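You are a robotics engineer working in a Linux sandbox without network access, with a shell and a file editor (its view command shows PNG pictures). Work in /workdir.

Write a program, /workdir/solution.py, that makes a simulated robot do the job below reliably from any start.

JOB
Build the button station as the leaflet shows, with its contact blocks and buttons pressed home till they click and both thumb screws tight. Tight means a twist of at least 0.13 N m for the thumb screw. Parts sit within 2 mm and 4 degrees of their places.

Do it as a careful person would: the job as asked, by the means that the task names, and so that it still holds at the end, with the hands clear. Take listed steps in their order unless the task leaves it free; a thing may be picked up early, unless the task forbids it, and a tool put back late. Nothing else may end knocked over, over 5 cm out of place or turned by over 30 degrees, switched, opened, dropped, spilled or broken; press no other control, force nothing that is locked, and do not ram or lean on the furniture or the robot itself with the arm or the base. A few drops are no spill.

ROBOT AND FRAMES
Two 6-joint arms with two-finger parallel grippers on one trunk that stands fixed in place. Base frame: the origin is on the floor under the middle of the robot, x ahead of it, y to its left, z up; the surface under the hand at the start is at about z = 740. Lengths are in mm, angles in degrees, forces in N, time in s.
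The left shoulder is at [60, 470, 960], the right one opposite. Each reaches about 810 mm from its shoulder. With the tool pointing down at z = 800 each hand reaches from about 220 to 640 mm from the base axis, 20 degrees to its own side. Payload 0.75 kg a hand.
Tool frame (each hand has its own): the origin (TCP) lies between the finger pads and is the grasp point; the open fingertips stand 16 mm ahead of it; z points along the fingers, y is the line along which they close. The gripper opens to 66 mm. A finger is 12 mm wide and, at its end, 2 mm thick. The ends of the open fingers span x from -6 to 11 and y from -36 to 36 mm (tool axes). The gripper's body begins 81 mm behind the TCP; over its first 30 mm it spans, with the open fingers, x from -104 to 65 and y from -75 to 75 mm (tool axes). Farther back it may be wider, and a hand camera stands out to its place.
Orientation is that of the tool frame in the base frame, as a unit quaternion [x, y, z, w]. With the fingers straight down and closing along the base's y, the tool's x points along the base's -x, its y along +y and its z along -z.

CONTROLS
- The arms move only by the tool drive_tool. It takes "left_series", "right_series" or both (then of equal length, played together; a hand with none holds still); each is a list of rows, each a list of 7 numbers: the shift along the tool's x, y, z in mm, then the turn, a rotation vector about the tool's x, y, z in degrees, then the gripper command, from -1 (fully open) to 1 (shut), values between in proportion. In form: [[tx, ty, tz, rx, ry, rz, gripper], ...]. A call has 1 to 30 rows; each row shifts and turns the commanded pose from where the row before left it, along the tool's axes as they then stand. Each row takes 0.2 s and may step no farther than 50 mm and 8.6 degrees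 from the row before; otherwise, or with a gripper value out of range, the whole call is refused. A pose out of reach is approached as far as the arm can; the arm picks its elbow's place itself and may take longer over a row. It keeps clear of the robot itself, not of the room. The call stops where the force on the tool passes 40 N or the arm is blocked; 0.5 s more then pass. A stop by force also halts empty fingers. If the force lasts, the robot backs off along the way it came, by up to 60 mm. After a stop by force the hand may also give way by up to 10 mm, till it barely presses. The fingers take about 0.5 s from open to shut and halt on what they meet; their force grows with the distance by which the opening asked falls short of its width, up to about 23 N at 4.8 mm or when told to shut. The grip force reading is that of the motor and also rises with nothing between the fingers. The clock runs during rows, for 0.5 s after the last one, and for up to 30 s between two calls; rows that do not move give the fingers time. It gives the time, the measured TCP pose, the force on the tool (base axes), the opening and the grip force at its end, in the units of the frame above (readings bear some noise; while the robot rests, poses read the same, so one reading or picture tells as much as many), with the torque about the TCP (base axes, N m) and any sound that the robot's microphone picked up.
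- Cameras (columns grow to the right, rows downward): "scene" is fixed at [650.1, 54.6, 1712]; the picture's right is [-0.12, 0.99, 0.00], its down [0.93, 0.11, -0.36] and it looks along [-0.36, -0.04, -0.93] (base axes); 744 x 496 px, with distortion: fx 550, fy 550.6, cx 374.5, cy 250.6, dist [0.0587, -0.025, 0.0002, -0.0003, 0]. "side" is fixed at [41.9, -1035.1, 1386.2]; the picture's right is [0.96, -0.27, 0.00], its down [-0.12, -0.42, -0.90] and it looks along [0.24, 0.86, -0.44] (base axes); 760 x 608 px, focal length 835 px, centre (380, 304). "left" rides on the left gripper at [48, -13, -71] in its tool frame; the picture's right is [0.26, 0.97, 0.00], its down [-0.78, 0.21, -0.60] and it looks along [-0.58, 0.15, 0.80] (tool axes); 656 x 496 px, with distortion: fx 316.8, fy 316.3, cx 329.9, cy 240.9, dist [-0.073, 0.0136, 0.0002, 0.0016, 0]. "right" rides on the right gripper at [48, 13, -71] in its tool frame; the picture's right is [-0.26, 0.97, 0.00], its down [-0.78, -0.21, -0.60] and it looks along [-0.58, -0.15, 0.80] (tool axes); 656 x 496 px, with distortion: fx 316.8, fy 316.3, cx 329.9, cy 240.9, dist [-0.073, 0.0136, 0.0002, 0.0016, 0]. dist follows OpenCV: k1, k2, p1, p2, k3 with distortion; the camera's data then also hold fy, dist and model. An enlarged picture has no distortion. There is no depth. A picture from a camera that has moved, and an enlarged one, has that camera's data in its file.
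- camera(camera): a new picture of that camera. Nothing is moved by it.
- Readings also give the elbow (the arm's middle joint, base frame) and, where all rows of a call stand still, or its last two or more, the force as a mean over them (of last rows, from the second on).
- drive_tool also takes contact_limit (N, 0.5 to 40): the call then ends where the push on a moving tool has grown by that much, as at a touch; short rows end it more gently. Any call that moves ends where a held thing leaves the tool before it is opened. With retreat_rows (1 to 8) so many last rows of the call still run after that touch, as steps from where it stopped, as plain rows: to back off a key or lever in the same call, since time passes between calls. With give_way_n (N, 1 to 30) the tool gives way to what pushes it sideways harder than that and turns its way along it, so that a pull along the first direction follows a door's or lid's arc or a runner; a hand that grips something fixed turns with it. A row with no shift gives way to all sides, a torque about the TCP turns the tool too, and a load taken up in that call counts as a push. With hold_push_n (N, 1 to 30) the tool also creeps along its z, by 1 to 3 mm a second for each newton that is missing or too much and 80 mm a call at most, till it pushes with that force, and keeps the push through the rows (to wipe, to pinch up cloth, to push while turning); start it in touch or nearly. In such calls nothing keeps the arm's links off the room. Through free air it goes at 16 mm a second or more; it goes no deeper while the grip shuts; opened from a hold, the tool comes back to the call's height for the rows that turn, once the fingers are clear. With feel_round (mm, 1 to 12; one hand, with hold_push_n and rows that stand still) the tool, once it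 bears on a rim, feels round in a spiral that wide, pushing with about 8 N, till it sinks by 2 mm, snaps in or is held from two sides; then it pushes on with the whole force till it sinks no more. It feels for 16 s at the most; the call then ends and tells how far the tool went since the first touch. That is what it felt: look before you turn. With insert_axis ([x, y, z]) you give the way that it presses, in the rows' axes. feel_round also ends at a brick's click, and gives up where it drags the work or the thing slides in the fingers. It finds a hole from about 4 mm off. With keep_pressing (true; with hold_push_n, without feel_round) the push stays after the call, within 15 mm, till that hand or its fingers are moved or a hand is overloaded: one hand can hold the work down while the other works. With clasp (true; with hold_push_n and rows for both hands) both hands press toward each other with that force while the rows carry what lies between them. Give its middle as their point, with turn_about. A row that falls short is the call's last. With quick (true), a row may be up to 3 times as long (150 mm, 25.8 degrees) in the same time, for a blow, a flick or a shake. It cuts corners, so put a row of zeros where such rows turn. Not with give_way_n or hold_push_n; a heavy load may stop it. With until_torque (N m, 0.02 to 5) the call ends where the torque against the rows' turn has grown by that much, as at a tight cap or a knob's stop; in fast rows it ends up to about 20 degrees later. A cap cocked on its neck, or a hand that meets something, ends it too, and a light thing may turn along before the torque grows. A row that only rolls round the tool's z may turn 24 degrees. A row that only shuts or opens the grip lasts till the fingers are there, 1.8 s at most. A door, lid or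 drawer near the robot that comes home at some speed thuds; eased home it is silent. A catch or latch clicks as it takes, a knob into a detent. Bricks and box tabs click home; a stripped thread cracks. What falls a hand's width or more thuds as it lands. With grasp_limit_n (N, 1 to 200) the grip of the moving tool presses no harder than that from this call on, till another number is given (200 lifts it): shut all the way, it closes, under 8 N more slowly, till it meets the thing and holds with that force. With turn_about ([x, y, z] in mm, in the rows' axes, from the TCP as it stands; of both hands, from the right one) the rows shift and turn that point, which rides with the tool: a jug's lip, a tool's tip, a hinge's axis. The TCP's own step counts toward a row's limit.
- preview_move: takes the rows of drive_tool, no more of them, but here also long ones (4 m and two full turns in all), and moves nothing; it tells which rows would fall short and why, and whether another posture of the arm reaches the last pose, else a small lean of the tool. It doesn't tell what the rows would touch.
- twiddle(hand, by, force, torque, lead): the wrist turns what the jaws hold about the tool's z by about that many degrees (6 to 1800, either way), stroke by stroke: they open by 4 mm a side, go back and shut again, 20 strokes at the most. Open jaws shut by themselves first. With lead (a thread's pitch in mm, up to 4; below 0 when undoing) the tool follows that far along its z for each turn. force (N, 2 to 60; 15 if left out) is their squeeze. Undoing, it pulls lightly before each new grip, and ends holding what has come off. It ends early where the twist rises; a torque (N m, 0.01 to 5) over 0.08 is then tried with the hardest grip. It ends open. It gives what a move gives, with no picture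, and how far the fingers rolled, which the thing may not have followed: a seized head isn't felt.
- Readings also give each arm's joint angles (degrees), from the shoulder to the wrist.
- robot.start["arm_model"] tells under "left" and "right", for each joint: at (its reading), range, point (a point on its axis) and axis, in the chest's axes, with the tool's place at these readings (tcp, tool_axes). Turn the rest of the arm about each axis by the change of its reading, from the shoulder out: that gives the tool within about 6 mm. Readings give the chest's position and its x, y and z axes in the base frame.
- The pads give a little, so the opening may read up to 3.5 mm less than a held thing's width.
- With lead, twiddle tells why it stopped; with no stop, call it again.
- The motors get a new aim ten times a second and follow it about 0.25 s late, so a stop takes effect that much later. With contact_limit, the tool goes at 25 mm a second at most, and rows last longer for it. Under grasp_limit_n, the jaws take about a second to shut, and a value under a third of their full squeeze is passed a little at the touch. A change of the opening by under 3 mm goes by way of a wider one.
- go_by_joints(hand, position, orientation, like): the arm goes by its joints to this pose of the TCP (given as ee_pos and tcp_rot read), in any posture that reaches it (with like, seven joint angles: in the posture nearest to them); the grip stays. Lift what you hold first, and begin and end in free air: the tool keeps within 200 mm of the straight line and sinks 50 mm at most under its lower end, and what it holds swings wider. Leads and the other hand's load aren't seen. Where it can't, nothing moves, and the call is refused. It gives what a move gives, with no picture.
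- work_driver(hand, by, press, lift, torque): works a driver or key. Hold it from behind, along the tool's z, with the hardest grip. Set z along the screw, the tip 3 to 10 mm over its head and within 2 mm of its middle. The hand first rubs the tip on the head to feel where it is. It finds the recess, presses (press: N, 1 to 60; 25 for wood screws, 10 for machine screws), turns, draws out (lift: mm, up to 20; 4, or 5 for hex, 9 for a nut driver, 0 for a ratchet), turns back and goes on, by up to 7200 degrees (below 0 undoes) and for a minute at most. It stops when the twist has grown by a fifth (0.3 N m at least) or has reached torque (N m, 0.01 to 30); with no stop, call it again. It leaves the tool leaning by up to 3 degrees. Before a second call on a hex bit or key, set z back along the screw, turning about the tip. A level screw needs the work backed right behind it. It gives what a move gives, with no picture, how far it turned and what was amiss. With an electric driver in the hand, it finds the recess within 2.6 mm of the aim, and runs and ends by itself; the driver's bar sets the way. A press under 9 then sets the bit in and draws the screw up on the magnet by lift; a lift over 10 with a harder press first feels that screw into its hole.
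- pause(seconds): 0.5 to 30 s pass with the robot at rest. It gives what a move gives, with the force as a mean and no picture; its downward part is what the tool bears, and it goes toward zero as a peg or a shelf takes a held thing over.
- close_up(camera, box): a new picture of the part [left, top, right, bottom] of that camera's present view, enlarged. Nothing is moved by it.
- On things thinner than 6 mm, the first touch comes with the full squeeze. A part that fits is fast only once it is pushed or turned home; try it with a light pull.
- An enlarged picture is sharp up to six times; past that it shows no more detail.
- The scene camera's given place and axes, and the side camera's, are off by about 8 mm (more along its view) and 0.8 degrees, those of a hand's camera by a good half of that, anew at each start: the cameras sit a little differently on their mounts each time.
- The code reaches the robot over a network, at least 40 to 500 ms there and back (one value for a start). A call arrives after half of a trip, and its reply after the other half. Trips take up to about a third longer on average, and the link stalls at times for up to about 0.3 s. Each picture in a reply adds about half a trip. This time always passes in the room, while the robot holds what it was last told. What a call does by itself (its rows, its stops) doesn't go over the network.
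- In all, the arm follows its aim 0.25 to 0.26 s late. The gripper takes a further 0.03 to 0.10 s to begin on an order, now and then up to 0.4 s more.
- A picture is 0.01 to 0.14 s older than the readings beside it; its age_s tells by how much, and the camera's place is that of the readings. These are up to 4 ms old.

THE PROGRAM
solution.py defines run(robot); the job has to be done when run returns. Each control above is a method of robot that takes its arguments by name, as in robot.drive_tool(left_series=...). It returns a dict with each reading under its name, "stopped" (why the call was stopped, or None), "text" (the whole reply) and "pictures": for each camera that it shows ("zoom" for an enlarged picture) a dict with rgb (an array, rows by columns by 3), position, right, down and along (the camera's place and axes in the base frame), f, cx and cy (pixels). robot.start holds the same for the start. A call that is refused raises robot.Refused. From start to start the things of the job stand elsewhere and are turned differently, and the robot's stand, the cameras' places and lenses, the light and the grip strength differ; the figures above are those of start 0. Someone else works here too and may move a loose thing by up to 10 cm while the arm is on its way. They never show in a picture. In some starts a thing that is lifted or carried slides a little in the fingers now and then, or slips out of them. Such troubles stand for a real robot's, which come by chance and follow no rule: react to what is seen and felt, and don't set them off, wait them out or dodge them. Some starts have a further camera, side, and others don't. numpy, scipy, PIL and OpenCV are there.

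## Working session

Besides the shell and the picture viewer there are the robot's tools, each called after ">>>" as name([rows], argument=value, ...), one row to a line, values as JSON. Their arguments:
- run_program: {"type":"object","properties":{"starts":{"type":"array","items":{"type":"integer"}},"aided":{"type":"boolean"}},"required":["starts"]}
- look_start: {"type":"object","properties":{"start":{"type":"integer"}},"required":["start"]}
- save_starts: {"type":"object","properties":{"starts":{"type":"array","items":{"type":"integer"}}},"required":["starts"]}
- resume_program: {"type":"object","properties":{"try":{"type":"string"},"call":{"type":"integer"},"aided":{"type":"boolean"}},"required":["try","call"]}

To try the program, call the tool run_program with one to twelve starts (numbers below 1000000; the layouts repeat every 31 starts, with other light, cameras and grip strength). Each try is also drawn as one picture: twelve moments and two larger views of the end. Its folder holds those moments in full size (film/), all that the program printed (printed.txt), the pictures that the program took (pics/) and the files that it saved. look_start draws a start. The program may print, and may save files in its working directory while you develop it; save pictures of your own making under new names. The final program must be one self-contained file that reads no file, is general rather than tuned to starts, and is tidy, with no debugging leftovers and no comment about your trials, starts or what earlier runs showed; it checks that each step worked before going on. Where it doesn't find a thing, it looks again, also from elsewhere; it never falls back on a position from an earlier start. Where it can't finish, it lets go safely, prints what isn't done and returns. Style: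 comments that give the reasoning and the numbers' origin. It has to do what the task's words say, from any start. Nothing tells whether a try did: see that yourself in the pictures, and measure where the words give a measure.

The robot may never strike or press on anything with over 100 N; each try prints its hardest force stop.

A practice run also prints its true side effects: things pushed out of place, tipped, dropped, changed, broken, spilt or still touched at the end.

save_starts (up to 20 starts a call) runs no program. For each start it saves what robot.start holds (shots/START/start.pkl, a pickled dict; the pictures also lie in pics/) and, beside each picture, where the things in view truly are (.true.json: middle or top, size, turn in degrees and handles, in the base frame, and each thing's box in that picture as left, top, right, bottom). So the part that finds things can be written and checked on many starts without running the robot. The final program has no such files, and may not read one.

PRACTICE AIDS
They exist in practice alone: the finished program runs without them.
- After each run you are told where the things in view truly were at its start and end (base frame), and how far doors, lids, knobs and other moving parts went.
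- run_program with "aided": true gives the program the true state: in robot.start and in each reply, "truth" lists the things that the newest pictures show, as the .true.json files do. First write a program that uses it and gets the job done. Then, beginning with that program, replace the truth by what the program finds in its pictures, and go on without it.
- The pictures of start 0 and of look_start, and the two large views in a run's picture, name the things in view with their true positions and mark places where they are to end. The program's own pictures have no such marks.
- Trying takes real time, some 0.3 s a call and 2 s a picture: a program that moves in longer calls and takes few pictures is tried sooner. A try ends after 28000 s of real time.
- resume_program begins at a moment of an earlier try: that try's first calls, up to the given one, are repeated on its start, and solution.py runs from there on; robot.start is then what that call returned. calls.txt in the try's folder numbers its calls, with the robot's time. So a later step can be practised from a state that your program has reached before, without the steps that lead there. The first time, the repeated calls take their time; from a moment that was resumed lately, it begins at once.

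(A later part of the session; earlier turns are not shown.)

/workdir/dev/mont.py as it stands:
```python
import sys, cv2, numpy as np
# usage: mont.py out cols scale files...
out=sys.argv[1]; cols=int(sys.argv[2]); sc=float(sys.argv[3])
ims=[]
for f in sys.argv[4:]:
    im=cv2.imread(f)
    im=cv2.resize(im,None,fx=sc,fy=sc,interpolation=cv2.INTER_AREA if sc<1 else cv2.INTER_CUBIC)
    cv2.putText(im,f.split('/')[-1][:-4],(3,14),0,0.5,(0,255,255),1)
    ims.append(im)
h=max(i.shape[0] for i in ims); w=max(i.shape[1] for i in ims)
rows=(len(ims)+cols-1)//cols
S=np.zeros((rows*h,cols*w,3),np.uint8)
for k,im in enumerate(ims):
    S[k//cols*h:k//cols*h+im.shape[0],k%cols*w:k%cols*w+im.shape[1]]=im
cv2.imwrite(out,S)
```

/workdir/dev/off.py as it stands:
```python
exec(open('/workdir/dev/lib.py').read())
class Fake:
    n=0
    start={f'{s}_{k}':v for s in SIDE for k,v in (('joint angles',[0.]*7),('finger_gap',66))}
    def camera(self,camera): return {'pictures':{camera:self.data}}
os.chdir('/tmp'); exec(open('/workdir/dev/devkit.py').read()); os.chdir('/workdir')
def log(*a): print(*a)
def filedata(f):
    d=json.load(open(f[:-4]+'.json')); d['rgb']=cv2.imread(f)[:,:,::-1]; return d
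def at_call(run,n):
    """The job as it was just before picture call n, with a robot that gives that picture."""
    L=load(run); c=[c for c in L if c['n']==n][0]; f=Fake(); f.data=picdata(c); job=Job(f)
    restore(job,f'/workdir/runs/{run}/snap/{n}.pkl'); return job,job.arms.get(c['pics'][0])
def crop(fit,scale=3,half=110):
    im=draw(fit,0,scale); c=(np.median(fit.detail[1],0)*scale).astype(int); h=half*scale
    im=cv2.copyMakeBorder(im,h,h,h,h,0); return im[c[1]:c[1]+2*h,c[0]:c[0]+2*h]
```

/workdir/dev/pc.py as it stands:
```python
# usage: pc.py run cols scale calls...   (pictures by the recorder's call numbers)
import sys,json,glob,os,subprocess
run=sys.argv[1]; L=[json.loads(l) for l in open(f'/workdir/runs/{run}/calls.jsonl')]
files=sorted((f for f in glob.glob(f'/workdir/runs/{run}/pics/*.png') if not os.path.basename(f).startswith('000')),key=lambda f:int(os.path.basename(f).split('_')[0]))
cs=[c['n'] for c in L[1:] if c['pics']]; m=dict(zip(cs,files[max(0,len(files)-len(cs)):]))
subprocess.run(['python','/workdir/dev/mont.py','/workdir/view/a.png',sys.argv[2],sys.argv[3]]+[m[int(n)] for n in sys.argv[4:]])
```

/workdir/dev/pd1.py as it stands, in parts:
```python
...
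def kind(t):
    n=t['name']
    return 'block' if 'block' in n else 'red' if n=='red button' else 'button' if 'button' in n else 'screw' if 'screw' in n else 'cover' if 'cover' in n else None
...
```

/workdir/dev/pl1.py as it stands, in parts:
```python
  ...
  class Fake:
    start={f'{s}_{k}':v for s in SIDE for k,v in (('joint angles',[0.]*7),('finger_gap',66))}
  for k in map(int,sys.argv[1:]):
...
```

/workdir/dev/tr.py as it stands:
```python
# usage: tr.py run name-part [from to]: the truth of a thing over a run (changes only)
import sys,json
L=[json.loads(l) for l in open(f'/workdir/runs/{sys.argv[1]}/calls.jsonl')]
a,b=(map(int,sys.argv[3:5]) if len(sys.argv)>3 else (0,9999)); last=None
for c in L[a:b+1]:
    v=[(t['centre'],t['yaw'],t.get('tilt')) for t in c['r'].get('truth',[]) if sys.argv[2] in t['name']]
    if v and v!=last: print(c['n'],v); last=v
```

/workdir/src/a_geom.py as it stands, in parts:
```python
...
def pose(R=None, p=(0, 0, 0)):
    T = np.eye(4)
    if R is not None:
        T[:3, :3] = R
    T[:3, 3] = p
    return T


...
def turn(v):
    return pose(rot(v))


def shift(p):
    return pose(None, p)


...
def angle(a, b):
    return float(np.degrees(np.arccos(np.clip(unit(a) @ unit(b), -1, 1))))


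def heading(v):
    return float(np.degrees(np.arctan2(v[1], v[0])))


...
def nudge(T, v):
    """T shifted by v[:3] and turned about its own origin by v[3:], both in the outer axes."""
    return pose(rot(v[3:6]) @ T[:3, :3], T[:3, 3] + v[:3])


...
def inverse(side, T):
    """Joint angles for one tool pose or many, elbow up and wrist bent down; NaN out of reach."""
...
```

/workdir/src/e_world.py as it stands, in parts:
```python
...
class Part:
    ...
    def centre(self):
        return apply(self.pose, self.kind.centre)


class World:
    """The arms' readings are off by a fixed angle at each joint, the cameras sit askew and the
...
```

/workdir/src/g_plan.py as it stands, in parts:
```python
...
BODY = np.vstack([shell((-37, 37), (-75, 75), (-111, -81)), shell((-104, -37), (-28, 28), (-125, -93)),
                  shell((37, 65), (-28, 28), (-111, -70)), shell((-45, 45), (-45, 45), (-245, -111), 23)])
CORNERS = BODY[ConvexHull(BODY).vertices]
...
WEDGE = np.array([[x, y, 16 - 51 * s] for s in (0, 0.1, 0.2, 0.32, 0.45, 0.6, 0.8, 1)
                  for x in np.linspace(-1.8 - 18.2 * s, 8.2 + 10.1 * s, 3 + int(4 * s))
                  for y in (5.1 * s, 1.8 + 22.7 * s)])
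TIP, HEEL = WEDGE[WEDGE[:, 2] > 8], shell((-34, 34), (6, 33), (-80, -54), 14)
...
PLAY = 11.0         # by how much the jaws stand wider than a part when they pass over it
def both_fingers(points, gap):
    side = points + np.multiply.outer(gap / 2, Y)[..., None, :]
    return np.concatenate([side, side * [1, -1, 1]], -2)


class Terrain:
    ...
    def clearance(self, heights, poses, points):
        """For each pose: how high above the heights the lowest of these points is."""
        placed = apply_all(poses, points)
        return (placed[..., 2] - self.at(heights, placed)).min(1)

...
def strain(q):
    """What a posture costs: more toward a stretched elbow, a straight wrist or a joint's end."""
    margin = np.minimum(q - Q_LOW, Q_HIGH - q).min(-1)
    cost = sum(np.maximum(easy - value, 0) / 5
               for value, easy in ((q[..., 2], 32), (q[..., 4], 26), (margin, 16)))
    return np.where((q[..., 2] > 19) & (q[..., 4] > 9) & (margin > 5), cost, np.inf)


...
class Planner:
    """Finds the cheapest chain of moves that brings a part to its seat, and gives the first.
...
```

```bash
cd /workdir; python dev/pc.py 026_start119 2 1 588 594; cat > /tmp/p1.py <<'E'
exec(open('/workdir/dev/off.py').read())
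job,arm=at_call('026_start119',611)
w=job.world; part=w.buttons[0]; print(part.name,part.centre,part.pose[:3,2],w.leaflet[:3,3],heading(w.leaflet[:3,0]),w.x[:3],w.x[12:18],w.x[24:30])
print([ (p.name,p.centre.round()) for p in w.parts if p.pose is not None])
P=Planner(w,part)
poses=np.array([nudge(part.pose@shift(part.kind.centre),np.r_[0,0,0,0,0,yaw])@turn(a*Z)@shift(-part.kind.centre) for yaw in range(-24,25,8) for a in (0,7.5)])
spun=poses[:,None]@part.kind.spins
up=np.einsum("psi,gij->jpsg", spun[:, :, 2, :3], P.grasps[:, :3, 1:3])
p,s,g=np.nonzero((up[1]<-0.7+0.55*.55)&(abs(up[0])<.55))
tools=spun[p,s]@P.grasps[g]; side='right'
q=inverse(side,tools)-w.x[World.JOINTS[side]]
ok=np.isfinite(strain(q)); print(len(tools),np.isfinite(q).all(1).sum(),ok.sum(), 'max elbow',np.nanmax(q[:,2]))
t=P.terrain
for k in np.flatnonzero(ok)[np.argsort(-q[ok,2])][:2000:100]:
    T=tools[k:k+1]; wd=P.widths[g[k]:g[k]+1]
    jaws=np.concatenate([both_fingers(TIP, wd), both_fingers(WEDGE, wd+PLAY)], 1)
    print(q[k].round(),wd,'tilt',round(angle(T[0,:3,2],-Z)),'corner',t.clearance(t.coarse,T,CORNERS).round(1),'jaws',t.clearance(t.fine,T,jaws).round(1),'body',t.clearance(t.coarse,T,BODY).round(1),t.clearance(t.wide,T,both_fingers(HEEL,wd+PLAY)).round(1))
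E
OMP_NUM_THREADS=1 python /tmp/p1.py
```

```text
Traceback (most recent call last):
  File "/tmp/p1.py", line 2, in <module>
    job,arm=at_call('026_start119',611)
            ~~~~~~~^^^^^^^^^^^^^^^^^^^^
  File "<string>", line 12, in at_call
  File "<string>", line 50, in _init2
  File "/workdir/src/i_job.py", line 24, in __init__
    self.arms = {side: Arm(self.world, side) for side in SIDE}
                       ~~~^^^^^^^^^^^^^^^^^^
  File "/workdir/src/h_arm.py", line 27, in __init__
    self.note(self.robot.start)
    ~~~~~~~~~^^^^^^^^^^^^^^^^^^
  File "/workdir/src/h_arm.py", line 32, in note
    self.torque = np.array(reply[f"{self.side}_torque"])
                           ~~~~~^^^^^^^^^^^^^^^^^^^^^^^
KeyError: 'left_torque'
```

View /workdir/view/a.png

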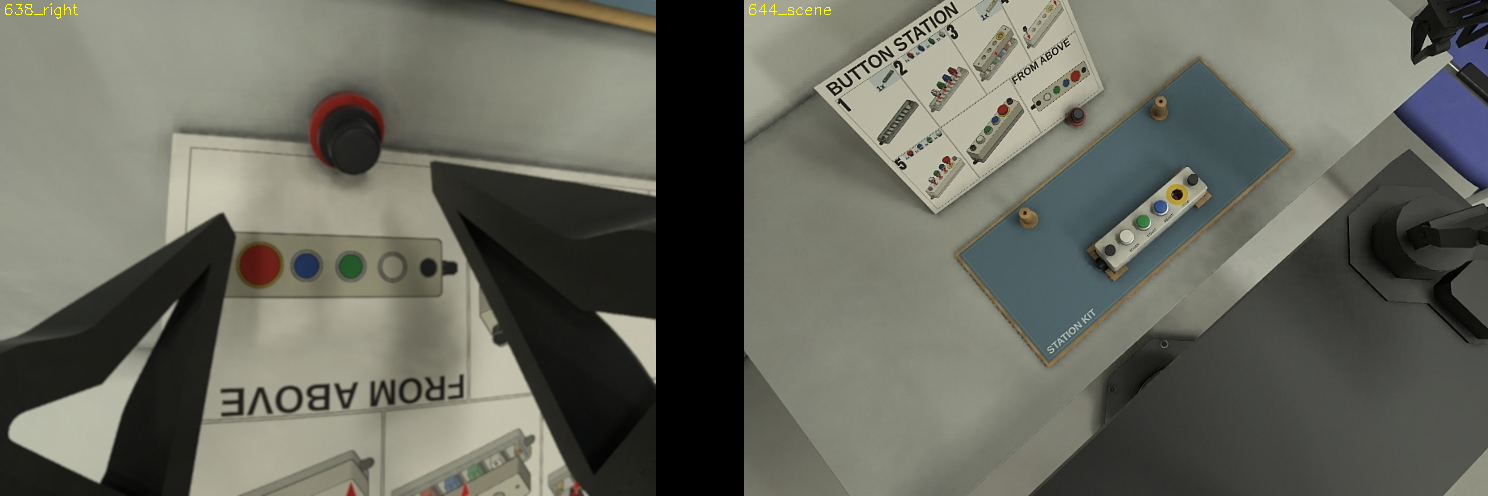

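```bash
cd /workdir; sed -i "s/('finger_gap',66))/('finger_gap',66),('torque',[0,0,0]))/" dev/off.py dev/pl1.py; OMP_NUM_THREADS=1 python /tmp/p1.py
```

```text
red button [ 649.72 -222.76  755.99] [ 0.3   0.01 -0.96] [667.73 -97.82 740.  ] -2.714285714285715 [ 448.89 -182.98   -0.48] [-0.86 -0.52  0.42  3.34  1.29  3.67] [-0.85  0.11 -0.09  0.77  2.77  2.36]
[('red button', array([ 650., -223.,  756.]))]
17724 8780 6216 max elbow 94.67219628321529
[ 21.  51.  94. 166.  29.  -1.] [21.4] tilt 66 corner [-35.8] jaws [15.5] body [-35.8] [9.5]
[  26.   54.   90. -165.   26.  156.] [35.6] tilt 64 corner [-21.3] jaws [-6.] body [-21.3] [-6.]
[  29.   49.   89. -126.   18.  144.] [21.4] tilt 56 corner [13.8] jaws [22.5] body [13.8] [28.1]
[ 21.  52.  87. 146.  13.  11.] [35.6] tilt 54 corner [-62.4] jaws [-16.] body [-62.4] [1.3]
[  29.   48.   86. -104.   15.  121.] [21.4] tilt 52 corner [22.6] jaws [23.2] body [22.6] [35.3]
[ 15.  56.  85. 120.  29.  21.] [35.6] tilt 62 corner [-75.6] jaws [-18.9] body [-83.2] [-10.7]
[  33.   51.   83. -101.   28.  124.] [21.4] tilt 57 corner [13.9] jaws [23.8] body [13.9] [30.4]
[19. 51. 82. 84. 10. 75.] [35.6] tilt 47 corner [-47.1] jaws [-19.] body [-47.1] [16.5]
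[ 26.  48.  81. -38.  10.  39.] [21.4] tilt 42 corner [40.9] jaws [24.1] body [40.9] [48.9]
[ 31.  53.  80. -92.  22. 115.] [35.6] tilt 52 corner [2.9] jaws [2.9] body [2.9] [15.1]
[  29.   49.   79.  -52.   18. -104.] [21.4] tilt 41 corner [28.3] jaws [22.8] body [28.3] [42.2]
[  30.   50.   78.  -55.   21. -102.] [21.4] tilt 42 corner [27.5] jaws [23.4] body [27.5] [43.2]
[ 19.  52.  77.  50.  15. 102.] [35.6] tilt 41 corner [-7.2] jaws [-21.6] body [-32.8] [21.5]
[ 33.  52.  76. -68.  29. -90.] [21.4] tilt 47 corner [14.4] jaws [23.9] body [14.4] [38.2]
[11. 58. 75. 91. 36. 37.] [35.6] tilt 58 corner [-35.9] jaws [-27.3] body [-43.5] [-7.9]
[ 20.  49.  74.  26.  22. 118.] [21.4] tilt 35 corner [44.7] jaws [18.6] body [3.7] [47.3]
[ 30.  53.  74. -52.  23. -97.] [35.6] tilt 41 corner [9.9] jaws [1.3] body [9.9] [20.6]
[ 25.  52.  73. -10.  17.  -4.] [35.6] tilt 36 corner [29.8] jaws [-14.9] body [29.8] [30.3]
[  27.   50.   72.  -19.   25. -152.] [21.4] tilt 32 corner [54.3] jaws [25.1] body [54.3] [58.6]
[ 24.  50.  71.  -5.  26. 164.] [21.4] tilt 30 corner [57.3] jaws [22.1] body [57.3] [53.]
```

```bash
cd /workdir; awk -F'[][]' '$2>=138 && $2<=275' runs/026_start98/log.txt | grep -v 'learn.*True' | cut -c1-200;  python dev/tr.py 026_start98 'cover' 130 280 | cut -c1-80 | tr '\n' ' '
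```

```text
[139] aim [-1.   0.4  0.2] [ 1.1  0.  -0.   0.   0.3  0.1 -0.4] sup 0.68
[140] entered red contact block heard: snap e [-0.1 -0.6 -0.   0.2  1.   0.2] z -1.8
[143] MOVE cover   left final 6.2 w 58 tilt 10 10 at [518.  53. 782.]  cpu 138
[146] found cover [('cover', 1411, 0.85, 1), ('cover', 1410, 0.85, 1)] [-1.1 -0.5  0.6]
[146] MOVE cover checked  left final 9.7 w 58 tilt 5 5 at [515.  65. 783.]  cpu 141
[150] take off [ 0.8  0.5  3.5  1.1  0.6 -0.2]
[153] learn left  False sup 0.55 n 30 chi 0.1 moved [ 0. -0.  0.  0. -0. -0.] board [452.1  22.2  -0.   -0.4   0.3   0.1] 0.2s
[153] learn left  False sup 0.54 n 30 chi 0.0 moved [ 0. -0.  0.  0. -0. -0.] board [452.1  22.2  -0.   -0.4   0.3   0.1] 0.5s
[153] TROUBLE the picture does not show both the cover and its place
[157] MOVE cover  held left final 6.6 w 58.2 tilt 4 5 at [378.   5. 862.]  cpu 143
[159] learn left  False sup 0.54 n 30 chi 0.0 moved [ 0.  0. -0. -0.  0. -0.] board [452.1  22.2  -0.   -0.4   0.3   0.1] 0.2s
[159] learn left  False sup 0.54 n 30 chi 0.0 moved [ 0.  0. -0. -0.  0. -0.] board [452.1  22.2  -0.   -0.4   0.3   0.1] 0.7s
[159] TROUBLE the picture does not show both the cover and its place
[163] MOVE cover  held left final 6.7 w 58.2 tilt 6 5 at [383.   2. 873.]  cpu 145
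[165] learn left  False sup 0.52 n 29 chi 0.0 moved [-0.  0.  0.  0.  0. -0.] board [452.1  22.2  -0.   -0.4   0.3   0.1] 0.3s
[165] learn left  False sup 0.50 n 29 chi 0.0 moved [-0.  0.  0.  0.  0. -0.] board [452.1  22.2  -0.   -0.4   0.3   0.1] 1.1s
[165] TROUBLE the picture does not show both the cover and its place
[169] MOVE cover  held left final 6.7 w 58.2 tilt 6 5 at [382.   5. 873.]  cpu 147
[171] learn left  False sup 0.52 n 30 chi 0.1 moved [0. 0. 0. 0. 0. 0.] board [452.1  22.2  -0.   -0.4   0.3   0.1] 0.3s
[171] learn left  False sup 0.52 n 30 chi 0.0 moved [0. 0. 0. 0. 0. 0.] board [452.1  22.2  -0.   -0.4   0.3   0.1] 0.9s
[171] TROUBLE the picture does not show both the cover and its place
[175] MOVE cover  held left stage 9.6 w 58.2 tilt 6 5 at [381.   4. 871.] ([478.0, 84.0], 0) cpu 151
[181] MOVE cover   left final 0.4 w 58 tilt 0 0 at [478.  87. 782.]  cpu 152
[183] found cover [('cover', 3338, 0.84, 0), ('cover', 3184, 0.84, 0)] [-1.1  1.4  0.9]
[183] MOVE cover checked  left final 0.4 w 58 tilt 0 0 at [477.  89. 783.]  cpu 153
[187] take off [ 0.1 -0.5  1.7 -0.5  0.1 -0.1]
[190] aim [ 0.1 -0.6 -6.2] [ 2.8  0.   0.   0.   0.  -0.6  0.1] sup 0.82
[192] aim [ 0.3 -1.4 -6.1] [ 3.6  0.   0.   0.   0.1 -0.8 -0. ] sup 0.87
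[194] aim [-2.5  5.  -3.4] [ 4.   0.   0.   0.  -0.3  0.8  0.3] sup 0.87
[196] aim [ 0.3 -0.7 -5.5] [ 2.7  0.   0.   0.   0.1 -0.6 -0.2] sup 0.87
[198] aim [-1.3  0.8 -4.8] [ 0.8  0.   0.   0.   0.1 -0.1  0.1] sup 0.87
[199] entered cover  e [-0.3  0.1  0.8 -0.5 -0.4 -0.9] z 5.9
[200] TROUBLE the cover has missed its place
[204] MOVE cover  held left final 3.1 w 58.2 tilt 3 3 at [396.  14. 853.]  cpu 160
[206] aim [ 1.5 -2.7 -5.3] [ 4.8  0.   0.   0.  -0.1 -1.2  0.5] sup 0.89
[208] aim [ 1.2 -0.6 -2. ] [ 2.   0.   0.   0.  -0.1 -0.4 -0.2] sup 0.88
[210] aim [ 0.6 -0.9  0.5] [ 0.8  0.  -0.   0.   0.1 -0.1 -0.2] sup 0.88
[211] entered cover  e [-0.   0.1  1.  -0.5 -0.3 -1. ] z 12.1
[212] TROUBLE the cover has missed its place
[216] MOVE cover  held left final 3.0 w 58.2 tilt 5 3 at [395.  15. 855.]  cpu 165
[218] aim [ 3.6 -3.  -6.7] [ 6.8  0.   0.   0.  -0.2 -1.5 -0.1] sup 0.88
[220] aim [ 0.5  0.3 -2.7] [ 1.3  0.   0.   0.  -0.2 -0.3  0.1] sup 0.88
[222] aim [ 0.6 -0.3 -1.8] [ 1.2  0.   0.   0.  -0.2 -0.3  0.3] sup 0.88
[224] aim [-1.1  1.6 -1.6] [ 1.2  0.   0.   0.   0.1  0.3 -0.2] sup 0.88
[225] entered cover  e [-0.1 -0.2  1.1 -0.5 -0.6 -0.8] z 11.3
[226] TROUBLE the cover has missed its place
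[230] MOVE cover  held left final 2.8 w 58.2 tilt 5 4 at [397.  14. 855.]  cpu 171
[232] aim [ 4.3 -3.4 -4.5] [ 6.7  0.   0.   0.  -0.6 -1.6  0.6] sup 0.89
[234] aim [ 0.9 -0.5 -2. ] [ 1.7  0.   0.   0.  -0.  -0.3 -0.1] sup 0.89
[236] aim [-0.2  1.3 -1.6] [ 0.8  0.   0.   0.  -0.1  0.1 -0. ] sup 0.89
[237] entered cover  e [ 0.1  0.5  0.3 -0.7  0.1 -0.6] z 8.5
[238] TROUBLE the cover has missed its place
[242] MOVE cover  held left stage 9.3 w 58.2 tilt 5 5 at [396.  16. 852.] ([478.0, 84.0], 0) cpu 176
[248] MOVE cover   left final 0.2 w 58 tilt 5 5 at [478.  88. 782.]  cpu 178
[250] found cover [('cover', 1950, 0.84, 0), ('cover', 1938, 0.84, 0)] [-2.3  2.2  0.3]
[250] MOVE cover checked  left final 0.2 w 58 tilt 5 5 at [476.  90. 782.]  cpu 179
[254] take off [-0.4  0.6  2.1 -0.9  0.2 -0.2]
[257] aim [  1.6   2.  -13. ] [13.2  0.   1.6  0.  -1.  -1.1  0.9] sup 0.75
[259] aim [ 0.8 -0.2 -2. ] [ 1.5  0.   0.   0.  -0.  -0.3 -0.2] sup 0.85
[261] aim [ 0.1  0.6 -1.3] [ 0.5  0.   0.   0.  -0.4 -0.1  0.6] sup 0.85
[262] entered cover  e [-0.  -0.   1.1  0.1  0.5 -1.2] z 1.4
[267] measure cover [ 1.3 -1.5  0.6  0.1  0.2 -0.2] sup 0.84 z 16.6
[267] MOVE first thumb screw   left final 6.6 w 19.5 tilt 30 60 at [572. 347. 767.]  cpu 185
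[269] found first thumb screw [('black', 142, 0.56, 90), ('black', 142, 0.57, 90), ('black', 136, 0.65, 94)] [ 0.5 -0.8  0. ]
[269] MOVE first thumb screw checked  left final 6.7 w 19.5 tilt 30 60 at [573. 346. 767.]  cpu 187
[273] take off [-0.3 -0.1 -1.6 -0.5 -1.4 -0.3]
131 [([521.0, 38.0, 767.0], 100.0, 0)] 153 [([384.0, 28.0, 808.0], -91.0, 4)] 159 [([389.0, 26.0, 817.0], -90.0, 6)] 165 [([388.0, 28.0, 816.0], -90.0, 6)] 171 [([388.0, 26.0, 817.0], -90.0, 6)] 177 [([481.0, 83.0, 792.0], 90.0, 1)] 183 [([479.0, 84.0, 767.0], 90.0, 0)] 190 [([389.0, 25.0, 807.0], -90.0, 5)] 192 [([389.0, 26.0, 807.0], -90.0, 5)] 194 [([391.0, 20.0, 807.0], -90.0, 6)] 196 [([389.0, 25.0, 806.0], -90.0, 5)] 198 [([390.0, 24.0, 807.0], -90.0, 5)] 200 [([400.0, 13.0, 789.0], -90.0, 0)] 206 [([387.0, 27.0, 805.0], -91.0, 4)] 208 [([388.0, 25.0, 803.0], -90.0, 5)] 210 [([389.0, 26.0, 801.0], -90.0, 5)] 212 [([399.0, 12.0, 794.0], -91.0, 3)] 218 [([386.0, 27.0, 807.0], -90.0, 4)] 220 [([388.0, 24.0, 805.0], -90.0, 5)] 222 [([388.0, 25.0, 804.0], -90.0, 5)] 224 [([390.0, 23.0, 805.0], -90.0, 6)] 226 [([399.0, 13.0, 793.0], -91.0, 2)] 232 [([384.0, 27.0, 804.0], -91.0, 4)] 234 [([388.0, 25.0, 803.0], -90.0, 5)] 236 [([389.0, 23.0, 804.0], -90.0, 6)] 238 [([400.0, 14.0, 791.0], -90.0, 1)] 244 [([483.0, 83.0, 791.0], -90.0, 0)] 250 [([479.0, 84.0, 767.0], -90.0, 0)] 257 [([386.0, 22.0, 817.0], -91.0, 7)] 259 [([389.0, 25.0, 803.0], -90.0, 7)] 261 [([388.0, 24.0, 803.0], -91.0, 7)] 263 [([395.0, 19.0, 783.0], -90.0, 0)] 
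```

```bash
cd /workdir; python dev/tr.py 026_start98 'station base' 130 280 | cut -c1-80 | tr '\n' ' '; python dev/pc.py 026_start98 2 1 153 198 200 261; python - <<'E'
import json
L=[json.loads(l) for l in open('/workdir/runs/026_start98/calls.jsonl')]
print([t for t in L[198]['r']['truth'] if 'cover' in t['name']])
for c in L[197:200]+L[260:263]:
    r=c['r']
    if 'clock' in r: print(c['n'],c['call'],len(c['args'].get('left_series',[])),r['left_ee_pos'],r['left_joint angles'],r['left_force'],r['left_finger_gap'],r.get('heard'),r['stopped'])
import numpy as np
print(np.round(L[199]['args']['left_series'],1))
E
```

```text
131 [([394.0, 30.0, 760.0], -90.0, 0)] 263 [([395.0, 29.0, 760.0], -90.0, 0)] [{'name': 'station cover', 'centre': [390.0, 24.0, 807.0], 'size': [232.0, 58.0, 36.0], 'yaw': -90.0, 'tilt': 5, 'foot_top_z': [782.0, 831.0]}]
197 drive_tool 2 [386.7, 18.0, 825.7] [54.9, 45.2, 0.0, 65.2, -2.5, 63.4, -34.4] [-1.0, 0.2, -1.7] 57.2 None None
199 drive_tool 12 [399.3, 6.7, 808.4] [53.0, 52.2, 0.0, 55.2, 2.4, 68.5, -38.2] [-2.4, 4.3, 4.5] 57.2 None None
260 drive_tool 2 [385.5, 26.4, 817.2] [53.6, 42.0, 0.0, 73.6, 0.3, 54.4, 142.9] [-2.0, 1.5, -0.4] 57.5 None None
262 drive_tool 11 [395.0, 20.4, 797.5] [51.6, 48.7, 0.0, 64.3, 5.6, 61.3, 139.0] [-9.9, 13.0, 7.8] 57.5 None None
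[[ 0.1 -1.5  5.9  0.4  0.  -0.3  1. ]
 [ 0.1 -1.5  5.9  0.4  0.  -0.3  1. ]
 [ 0.1 -1.5  6.   0.4  0.  -0.3  1. ]
 [-2.8  4.2 -5.1 -1.1 -0.8  0.6  1. ]
 [-2.8  4.3 -5.  -1.1 -0.8  0.6  1. ]
 [-2.8  4.4 -4.8 -1.1 -0.8  0.6  1. ]
 [ 1.7 -0.9  5.8  0.2  0.4  0.2  1. ]
 [ 1.6 -0.9  5.8  0.2  0.4  0.2  1. ]
 [-0.9  1.1  5.2  3.3  0.8 -0.7  1. ]
 [-1.   1.4  5.1  3.3  0.8 -0.7  1. ]
 [ 0.3 -4.4  4.4  1.1  0.1 -1.   1. ]
 [ 0.  -0.   0.   0.  -0.   0.   1. ]]
```

View /workdir/view/a.png

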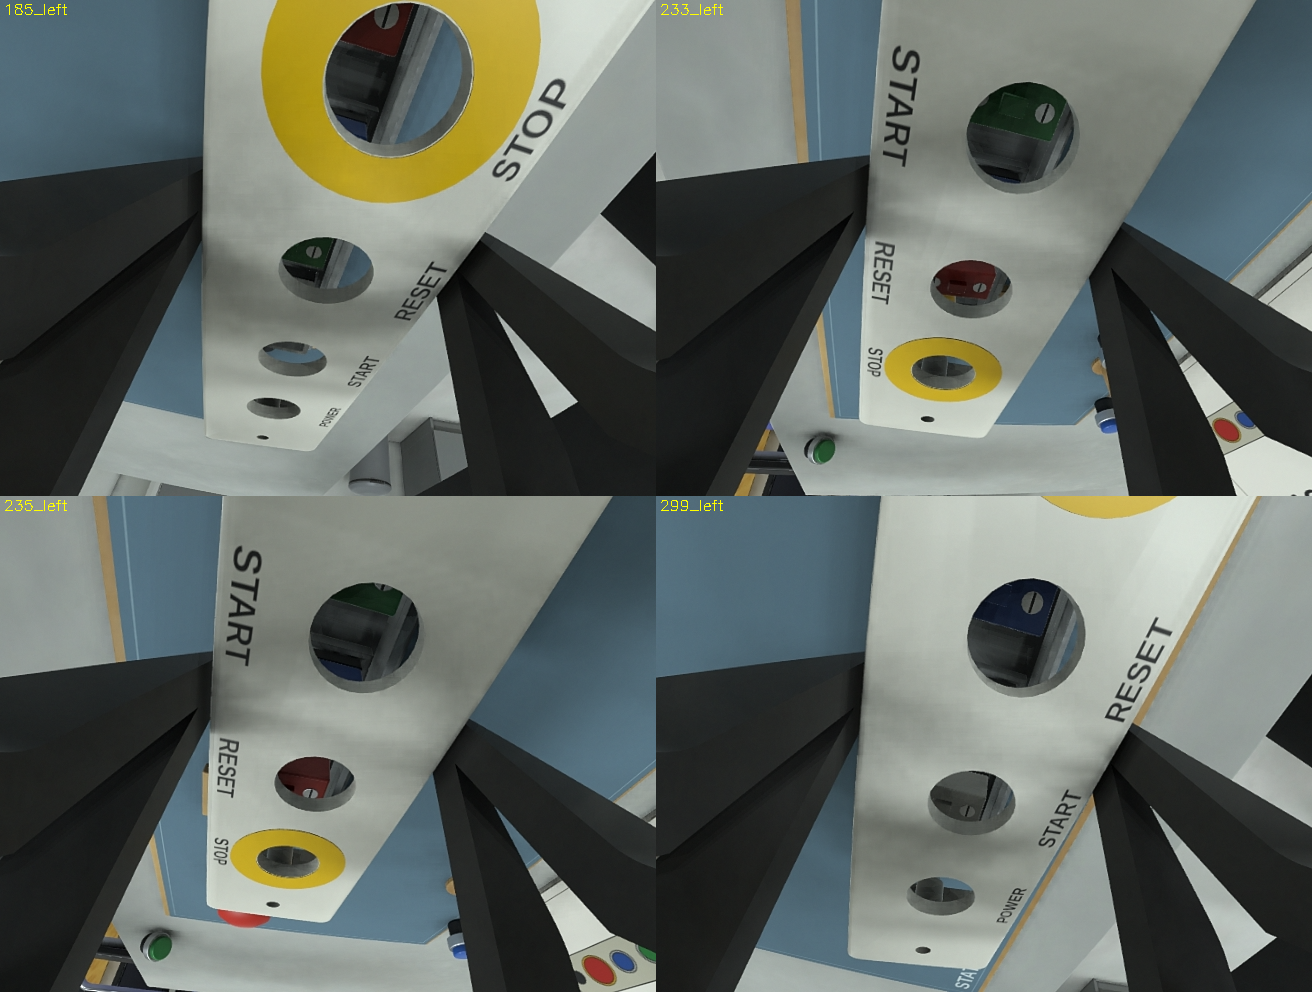

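```bash
cd /workdir; awk -F'[][]' '$2>=280 && $2<=330' runs/026_start100/log.txt | grep -v 'learn.*True' | cut -c1-200;  python dev/tr.py 026_start100 'screw' 280 330 | cut -c1-100 ; python dev/pc.py 026_start100 2 1 287 298 309 320
```

```text
[281] twist 0.23
[284] MOVE second thumb screw   left stage 20.4 w 11.8 tilt 28 0 at [599.  91. 780.] ([344.0, 137.0], 90) cpu 103
[287] found second thumb screw [('black', 82, 0.55, 87), ('black', 80, 0.46, 90), ('black', 76, 0.44, 80)] [-5.3  2.8 -2.5]
[287] MOVE second thumb screw checked  left stage 21.0 w 11.8 tilt 28 0 at [594.  92. 778.] ([342.0, 135.0], 90) cpu 108
[291] take off [ 0.3  0.5  0.5  0.7  0.8 -0.1]
[292] TROUBLE the jaws did not close on the second thumb screw as they should
[296] MOVE second thumb screw   left stage 26.0 w 11.8 tilt 28 0 at [594.  92. 778.] ([342.0, 135.0], 90) cpu 112
[298] found second thumb screw [('black', 88, 0.57, 86), ('black', 84, 0.47, 87), ('black', 81, 0.51, 90)] [ 3.7 -1.  -2.8]
[298] MOVE second thumb screw checked  left stage 26.8 w 11.8 tilt 28 0 at [597.  91. 775.] ([342.0, 135.0], 90) cpu 118
[302] take off [-5.5 -1.  -3.2  1.9 -0.7 -0.6]
[303] TROUBLE the jaws did not close on the second thumb screw as they should
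[307] MOVE second thumb screw   left stage 31.8 w 11.8 tilt 28 0 at [597.  91. 775.] ([342.0, 135.0], 90) cpu 123
[309] found second thumb screw [('black', 101, 0.71, 89), ('black', 99, 0.58, 86), ('black', 80, 0.55, 90)] [ 2.2  0.2 -2.4]
[309] MOVE second thumb screw checked  left stage 32.2 w 11.8 tilt 28 0 at [600.  92. 773.] ([342.0, 135.0], 90) cpu 128
[313] take off [-2.8 -0.4 -2.3 -0.8 -0.4  0.3]
[314] TROUBLE the jaws did not close on the second thumb screw as they should
[318] MOVE second thumb screw   left stage 37.2 w 11.8 tilt 28 0 at [600.  92. 773.] ([342.0, 135.0], 90) cpu 134
[320] found second thumb screw [('black', 122, 0.74, 90), ('black', 117, 0.67, 89), ('black', 111, 0.74, 91)] [ 2.1 -0.5 -2. ]
[320] MOVE second thumb screw checked  left stage 37.6 w 11.8 tilt 28 0 at [602.  92. 771.] ([342.0, 135.0], 90) cpu 141
[324] take off [ 0.6  0.4 -0.3  1.   0.7 -0.6]
287 [([600.0, 64.0, 751.0], 146.0, 92), ([394.0, -132.0, 788.0], 124.0, 0)]
320 [([600.0, 63.0, 751.0], 145.0, 92), ([394.0, -132.0, 788.0], 124.0, 0)]
327 [([365.0, 148.0, 789.0], -43.0, 92), ([394.0, -132.0, 788.0], 124.0, 0)]
```

View /workdir/view/a.png

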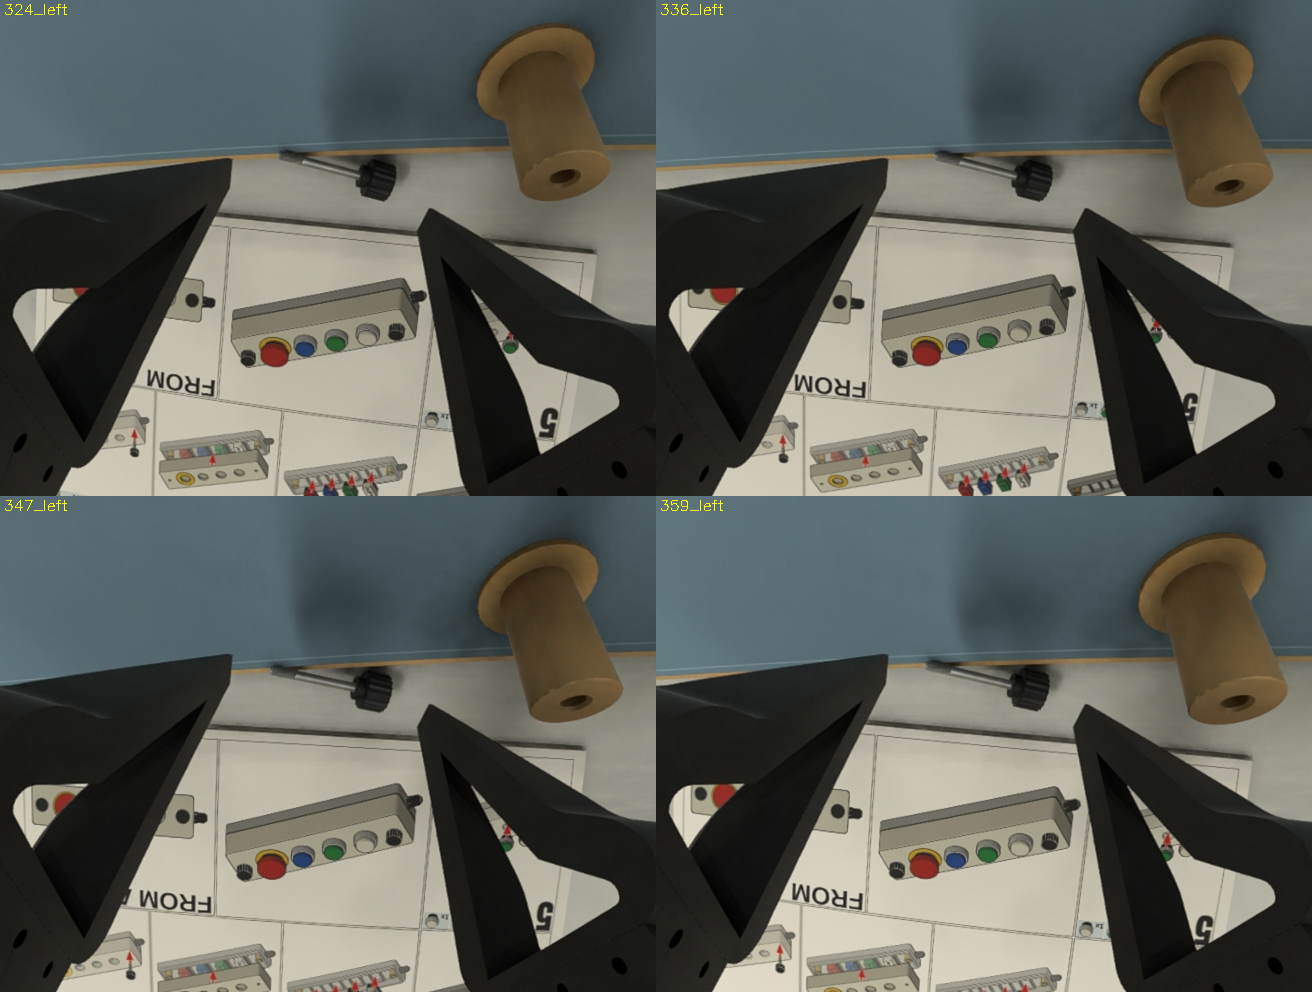

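```bash
cd /workdir; f(){ awk -F'[][]' -v a=$2 -v b=$3 '$2>=a && $2<=b' runs/026_start$1/log.txt | grep -v 'learn.*True' | cut -c1-170; echo; }; f 93 40 52; python dev/tr.py 026_start93 'green contact' 0 60; f 93 283 300; python dev/tr.py 026_start93 'screw' 280 305; f 110 310 330;  python dev/tr.py 026_start110 'screw' 310 335;  f 117 200 226; f 121 272 283; f 121 472 482
```

```text
[43] MOVE green contact block   left final 0.0 w 17.8 tilt 0 0 at [298. 313. 769.]  cpu 85
[46] found green contact block [('green', 223, 0.53, 0), ('green', 221, 0.53, 0), ('green', 212, 0.56, 2)] [-0.1 -0.6 -0.1]
[46] MOVE green contact block checked  left final 0.1 w 17.8 tilt 0 0 at [298. 313. 769.]  cpu 87
[50] take off [-1.1  1.   0.7 -1.  -0.7 -0.3]
[51] TROUBLE the jaws did not close on the green contact block as they should

0 [([289.0, 313.0, 755.0], -179.0, 0)]
58 [([358.0, 332.0, 755.0], -177.0, 0)]
[283] twist 0.18
[286] MOVE second thumb screw   left stage 44.0 w 22.8 tilt 44 40 at [596.  31. 763.] ([295.0, 138.0], 90) cpu 146
[289] found second thumb screw [('black', 54, 0.53, 80), ('black', 48, 0.55, 80)] [-8.1  4.5  1.3]
[289] MOVE second thumb screw checked  left final 12.2 w 19.5 tilt 33 55 at [590.  34. 765.]  cpu 150
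[293] take off [-2.9  1.9 -2.6 -0.1 -1.6 -0.2]
[294] TROUBLE the jaws did not close on the second thumb screw as they should
[298] MOVE second thumb screw   left final 17.2 w 19.5 tilt 33 55 at [590.  34. 765.]  cpu 152
[300] found second thumb screw [('black', 72, 0.52, 80), ('black', 68, 0.57, 80), ('black', 66, 0.59, 81)] [ 4.1 -2.1 -0.2]
[300] MOVE second thumb screw checked  left stage 31.1 w 19.5 tilt 34 5 at [593.  37. 762.] ([293.0, 138.0], 90) cpu 158

289 [([344.0, -131.0, 788.0], -12.0, 0), ([601.0, 58.0, 750.0], -1.0, 90)]
300 [([344.0, -131.0, 788.0], -12.0, 0), ([600.0, 57.0, 747.0], 29.0, 81)]
[314] twist 0.17
[317] MOVE first thumb screw   right stage 22.7 w 19.5 tilt 30 20 at [ 607. -135.  770.] ([386.0, -175.0], 90) cpu 150
[319] found first thumb screw [('black', 102, 0.49, 90), ('black', 101, 0.48, 90), ('black', 98, 0.49, 80)] [-2.3 -1.  -0. ]
[319] MOVE first thumb screw checked  right final 18.3 w 19.5 tilt 33 65 at [ 605. -137.  769.]  cpu 155
[323] take off [ 0.1  0.8 -1.4 -0.2  0.1  0.3]
[324] TROUBLE the jaws did not close on the first thumb screw as they should
[328] MOVE first thumb screw   right stage 23.2 w 4.4 tilt 25 10 at [575. -89. 770.] ([386.0, -173.0], 90) cpu 158
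[330] found first thumb screw [('black', 119, 0.58, 90), ('black', 112, 0.59, 91), ('black', 105, 0.57, 85)] [11.2  8.4 -8.6]
[330] MOVE first thumb screw checked  right stage 21.7 w 11.8 tilt 22 0 at [ 607. -126.  769.] ([386.0, -173.0], 90) cpu 163

319 [([593.0, -110.0, 751.0], 36.0, 92), ([394.0, -81.0, 788.0], 81.0, 0)]
330 [([600.0, -104.0, 751.0], 53.0, 92), ([394.0, -81.0, 788.0], 81.0, 0)]
[203] take off [-1.1 -0.5 -1.4  0.6 -0.7  0.3]
[206] aim [  1.4   2.2 -16.7] [16.7  0.   3.6  0.  -3.5  0.8  5.1] sup 0.82
[208] aim [1.9 0.7 2.3] [ 2.8  0.  -0.   0.  -0.6  0.4  0.3] sup 0.87
[210] aim [1.  2.2 3.2] [ 1.5  0.  -0.   0.  -0.4 -0.1  0.3] sup 0.85
[212] aim [-0.1  0.   2.4] [ 1.6  0.  -0.   0.   0.4 -0.2 -0.7] sup 0.86
[214] aim [-1.   3.1  3.4] [ 4.7  0.  -0.9  0.   0.3 -0.9 -0.2] sup 0.85
[216] aim [ 0.9 -0.5 -1. ] [ 2.2  0.   0.   0.  -0.5  0.4  0.2] sup 0.85
[218] aim [-1.6 -2.1 -1.7] [ 3.4  0.  -0.   0.   0.8 -0.3 -1.2] sup 0.87
[220] aim [-1.8 -0.7 -1.1] [ 3.4  0.  -0.   0.   0.7 -0.6 -0.9] sup 0.87
[222] aim [1.2 1.9 2.8] [ 1.8  0.  -0.   0.  -0.5  0.1  0.6] sup 0.87
[224] aim [1.8 0.7 3.7] [ 2.   0.  -0.   0.  -0.3  0.4  0.3] sup 0.89
[225] TROUBLE the right hand could not be lined up

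[275] take off [-0.1 -0.1 -0.2 -0.7  0.2 -0.3]
[278] aim [14.7 -3.5 -7.7] [ 22.7   3.3   2.8   3.8 -20.1   1.7  21.1] sup 0.90
[280] aim [ 1.   0.7 -1.1] [ 1.7  0.   0.   0.  -0.5  0.2  0.4] sup 0.82
[282] TROUBLE the first thumb screw has slid in the jaws

[472] MOVE red button   right final 6.6 w 35.6 tilt 52 20 at [ 352. -153.  777.]  cpu 141
[474] found red button [('red', 316, 0.79, 71), ('red', 301, 0.79, 70), ('red', 301, 0.79, 70)] [ 1.8 -4.1 -0.2]
[474] MOVE red button checked  right final 6.2 w 35.6 tilt 51 20 at [ 354. -157.  777.]  cpu 142
[478] take off [ 0.4  0.8 -0.4 -1.3  0.4  0.4]
[481] TROUBLE the red button has slid in the jaws
```

```bash
cd /workdir; f(){ awk -F'[][]' -v a=$2 -v b=$3 '$2>=a && $2<=b' runs/026_start$1/log.txt | grep -v 'learn.*True' | cut -c1-170; echo; }; f 93 52 66; python - <<'E'
import json
for run,a,b,s in (('026_start93',46,53,'left'),('026_start93',289,295,'left'),('026_start110',319,325,'right'),('026_start117',204,225,'right')):
  L=[json.loads(l) for l in open(f'/workdir/runs/{run}/calls.jsonl')]
  for c in L[a:b]:
    r=c['r']
    if 'clock' in r: print(c['n'],len(c['args'].get(s+'_series',[])),r[s+'_ee_pos'],r[s+'_joint angles'],r[s+'_finger_gap'],r.get('heard'),r['stopped'])
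  print()
E
python dev/pc.py 026_start93 2 1 46 58 289 300
```

```text
[55] MOVE red contact block   right final 0.0 w 17.8 tilt 0 0 at [233.  -0. 769.]  cpu 88
[58] found red contact block [('red', 184, 0.51, 4), ('red', 183, 0.51, 4), ('red', 153, 0.36, 0)] [ 0.1  4.1 -0.8]
[58] MOVE red contact block checked  right final 0.5 w 17.8 tilt 4 0 at [233.   3. 768.]  cpu 90
[62] take off [ 0.2 -0.8 -0.2 -0.6 -0.3 -0.1]
[65] aim [ -3.2   0.3 -14.2] [14.6  0.   1.8  0.   1.  -0.9 -1. ] sup 0.68

47 3 [289.1, 319.6, 810.6] [32.9, 8.0, 0.0, 134.6, 0.8, 40.0, 123.1] 29.0 None None
48 2 [288.1, 320.9, 795.6] [32.9, 10.9, 0.0, 134.9, 0.8, 37.3, 122.4] 29.0 None None
49 2 [290.1, 320.8, 780.1] [32.6, 14.0, 0.0, 134.9, 0.7, 34.2, 122.5] 29.0 None None
50 2 [289.3, 321.2, 769.9] [32.7, 16.1, 0.0, 135.0, 0.8, 32.5, 122.7] 29.0 None None
51 1 [288.5, 320.1, 769.5] [32.8, 16.1, 0.0, 135.1, 1.3, 32.1, 122.1] 0.0 None None
52 1 [288.6, 319.7, 769.8] [32.8, 16.0, 0.0, 135.1, 1.4, 32.1, 121.8] 0.0 None None

290 12 [591.1, 48.5, 806.1] [39.9, 59.6, 0.0, 46.3, -7.0, 44.0, -34.0] 30.1 None None
291 3 [588.8, 46.0, 786.3] [39.9, 61.6, 0.0, 46.3, -5.8, 42.2, -34.0] 30.1 None None
292 2 [589.9, 43.0, 775.6] [39.9, 62.8, 0.0, 46.2, -5.4, 40.1, -35.0] 30.1 None None
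293 2 [591.0, 42.3, 768.4] [39.9, 63.4, 0.0, 46.7, -5.7, 38.2, -34.5] 30.1 None None
294 1 [595.3, 45.1, 771.3] [39.6, 63.2, 0.0, 46.7, -6.7, 38.0, -33.7] 0.0 None None

320 7 [602.0, -138.8, 805.6] [23.3, 59.9, 0.0, 46.1, 30.8, 61.2, 61.4] 30.0 None None
321 2 [602.7, -136.4, 792.3] [23.3, 61.3, 0.0, 46.1, 32.0, 59.7, 60.4] 30.0 None None
322 3 [601.8, -138.2, 775.8] [23.3, 62.7, 0.0, 46.4, 32.1, 58.5, 59.5] 30.0 None None
323 2 [602.8, -137.6, 767.2] [23.2, 63.8, 0.0, 46.1, 32.8, 57.6, 58.9] 30.0 None None
324 1 [605.4, -137.3, 768.8] [23.1, 63.9, 0.0, 45.7, 33.2, 57.5, 58.7] 0.3 None None

204 1 [397.4, -333.6, 764.0] [18.1, 39.9, 0.0, 94.7, 7.4, 72.1, 17.8] 18.3 None None
205 21 [377.0, -209.8, 890.3] [60.2, 12.9, 0.0, 135.0, -103.0, 48.5, 143.4] 18.3 None None
207 4 [376.0, -207.5, 871.2] [60.2, 16.7, 0.0, 135.4, -107.5, 49.1, 149.3] 18.3 None None
209 3 [377.2, -207.8, 870.3] [60.2, 17.0, 0.0, 135.4, -108.0, 49.6, 149.4] 18.3 None None
211 2 [377.5, -206.5, 871.0] [60.1, 17.0, 0.0, 135.4, -108.7, 49.5, 149.8] 18.3 None None
213 2 [378.5, -208.7, 870.2] [59.9, 17.2, 0.0, 135.4, -108.2, 49.7, 149.3] 18.3 None None
215 9 [377.1, -206.2, 874.7] [60.1, 16.0, 0.0, 135.3, -107.4, 48.8, 148.7] 18.3 None None
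217 3 [378.7, -204.6, 875.4] [59.9, 16.3, 0.0, 135.3, -108.9, 49.0, 149.6] 18.3 None None
219 2 [379.0, -205.8, 874.8] [59.8, 16.3, 0.0, 135.3, -108.5, 48.9, 148.9] 18.3 None None
221 2 [377.3, -207.2, 871.4] [59.8, 16.3, 0.0, 135.3, -107.4, 48.2, 147.7] 18.3 None None
223 2 [377.1, -206.8, 870.6] [59.8, 16.4, 0.0, 135.2, -107.5, 47.9, 147.5] 18.3 None None
```

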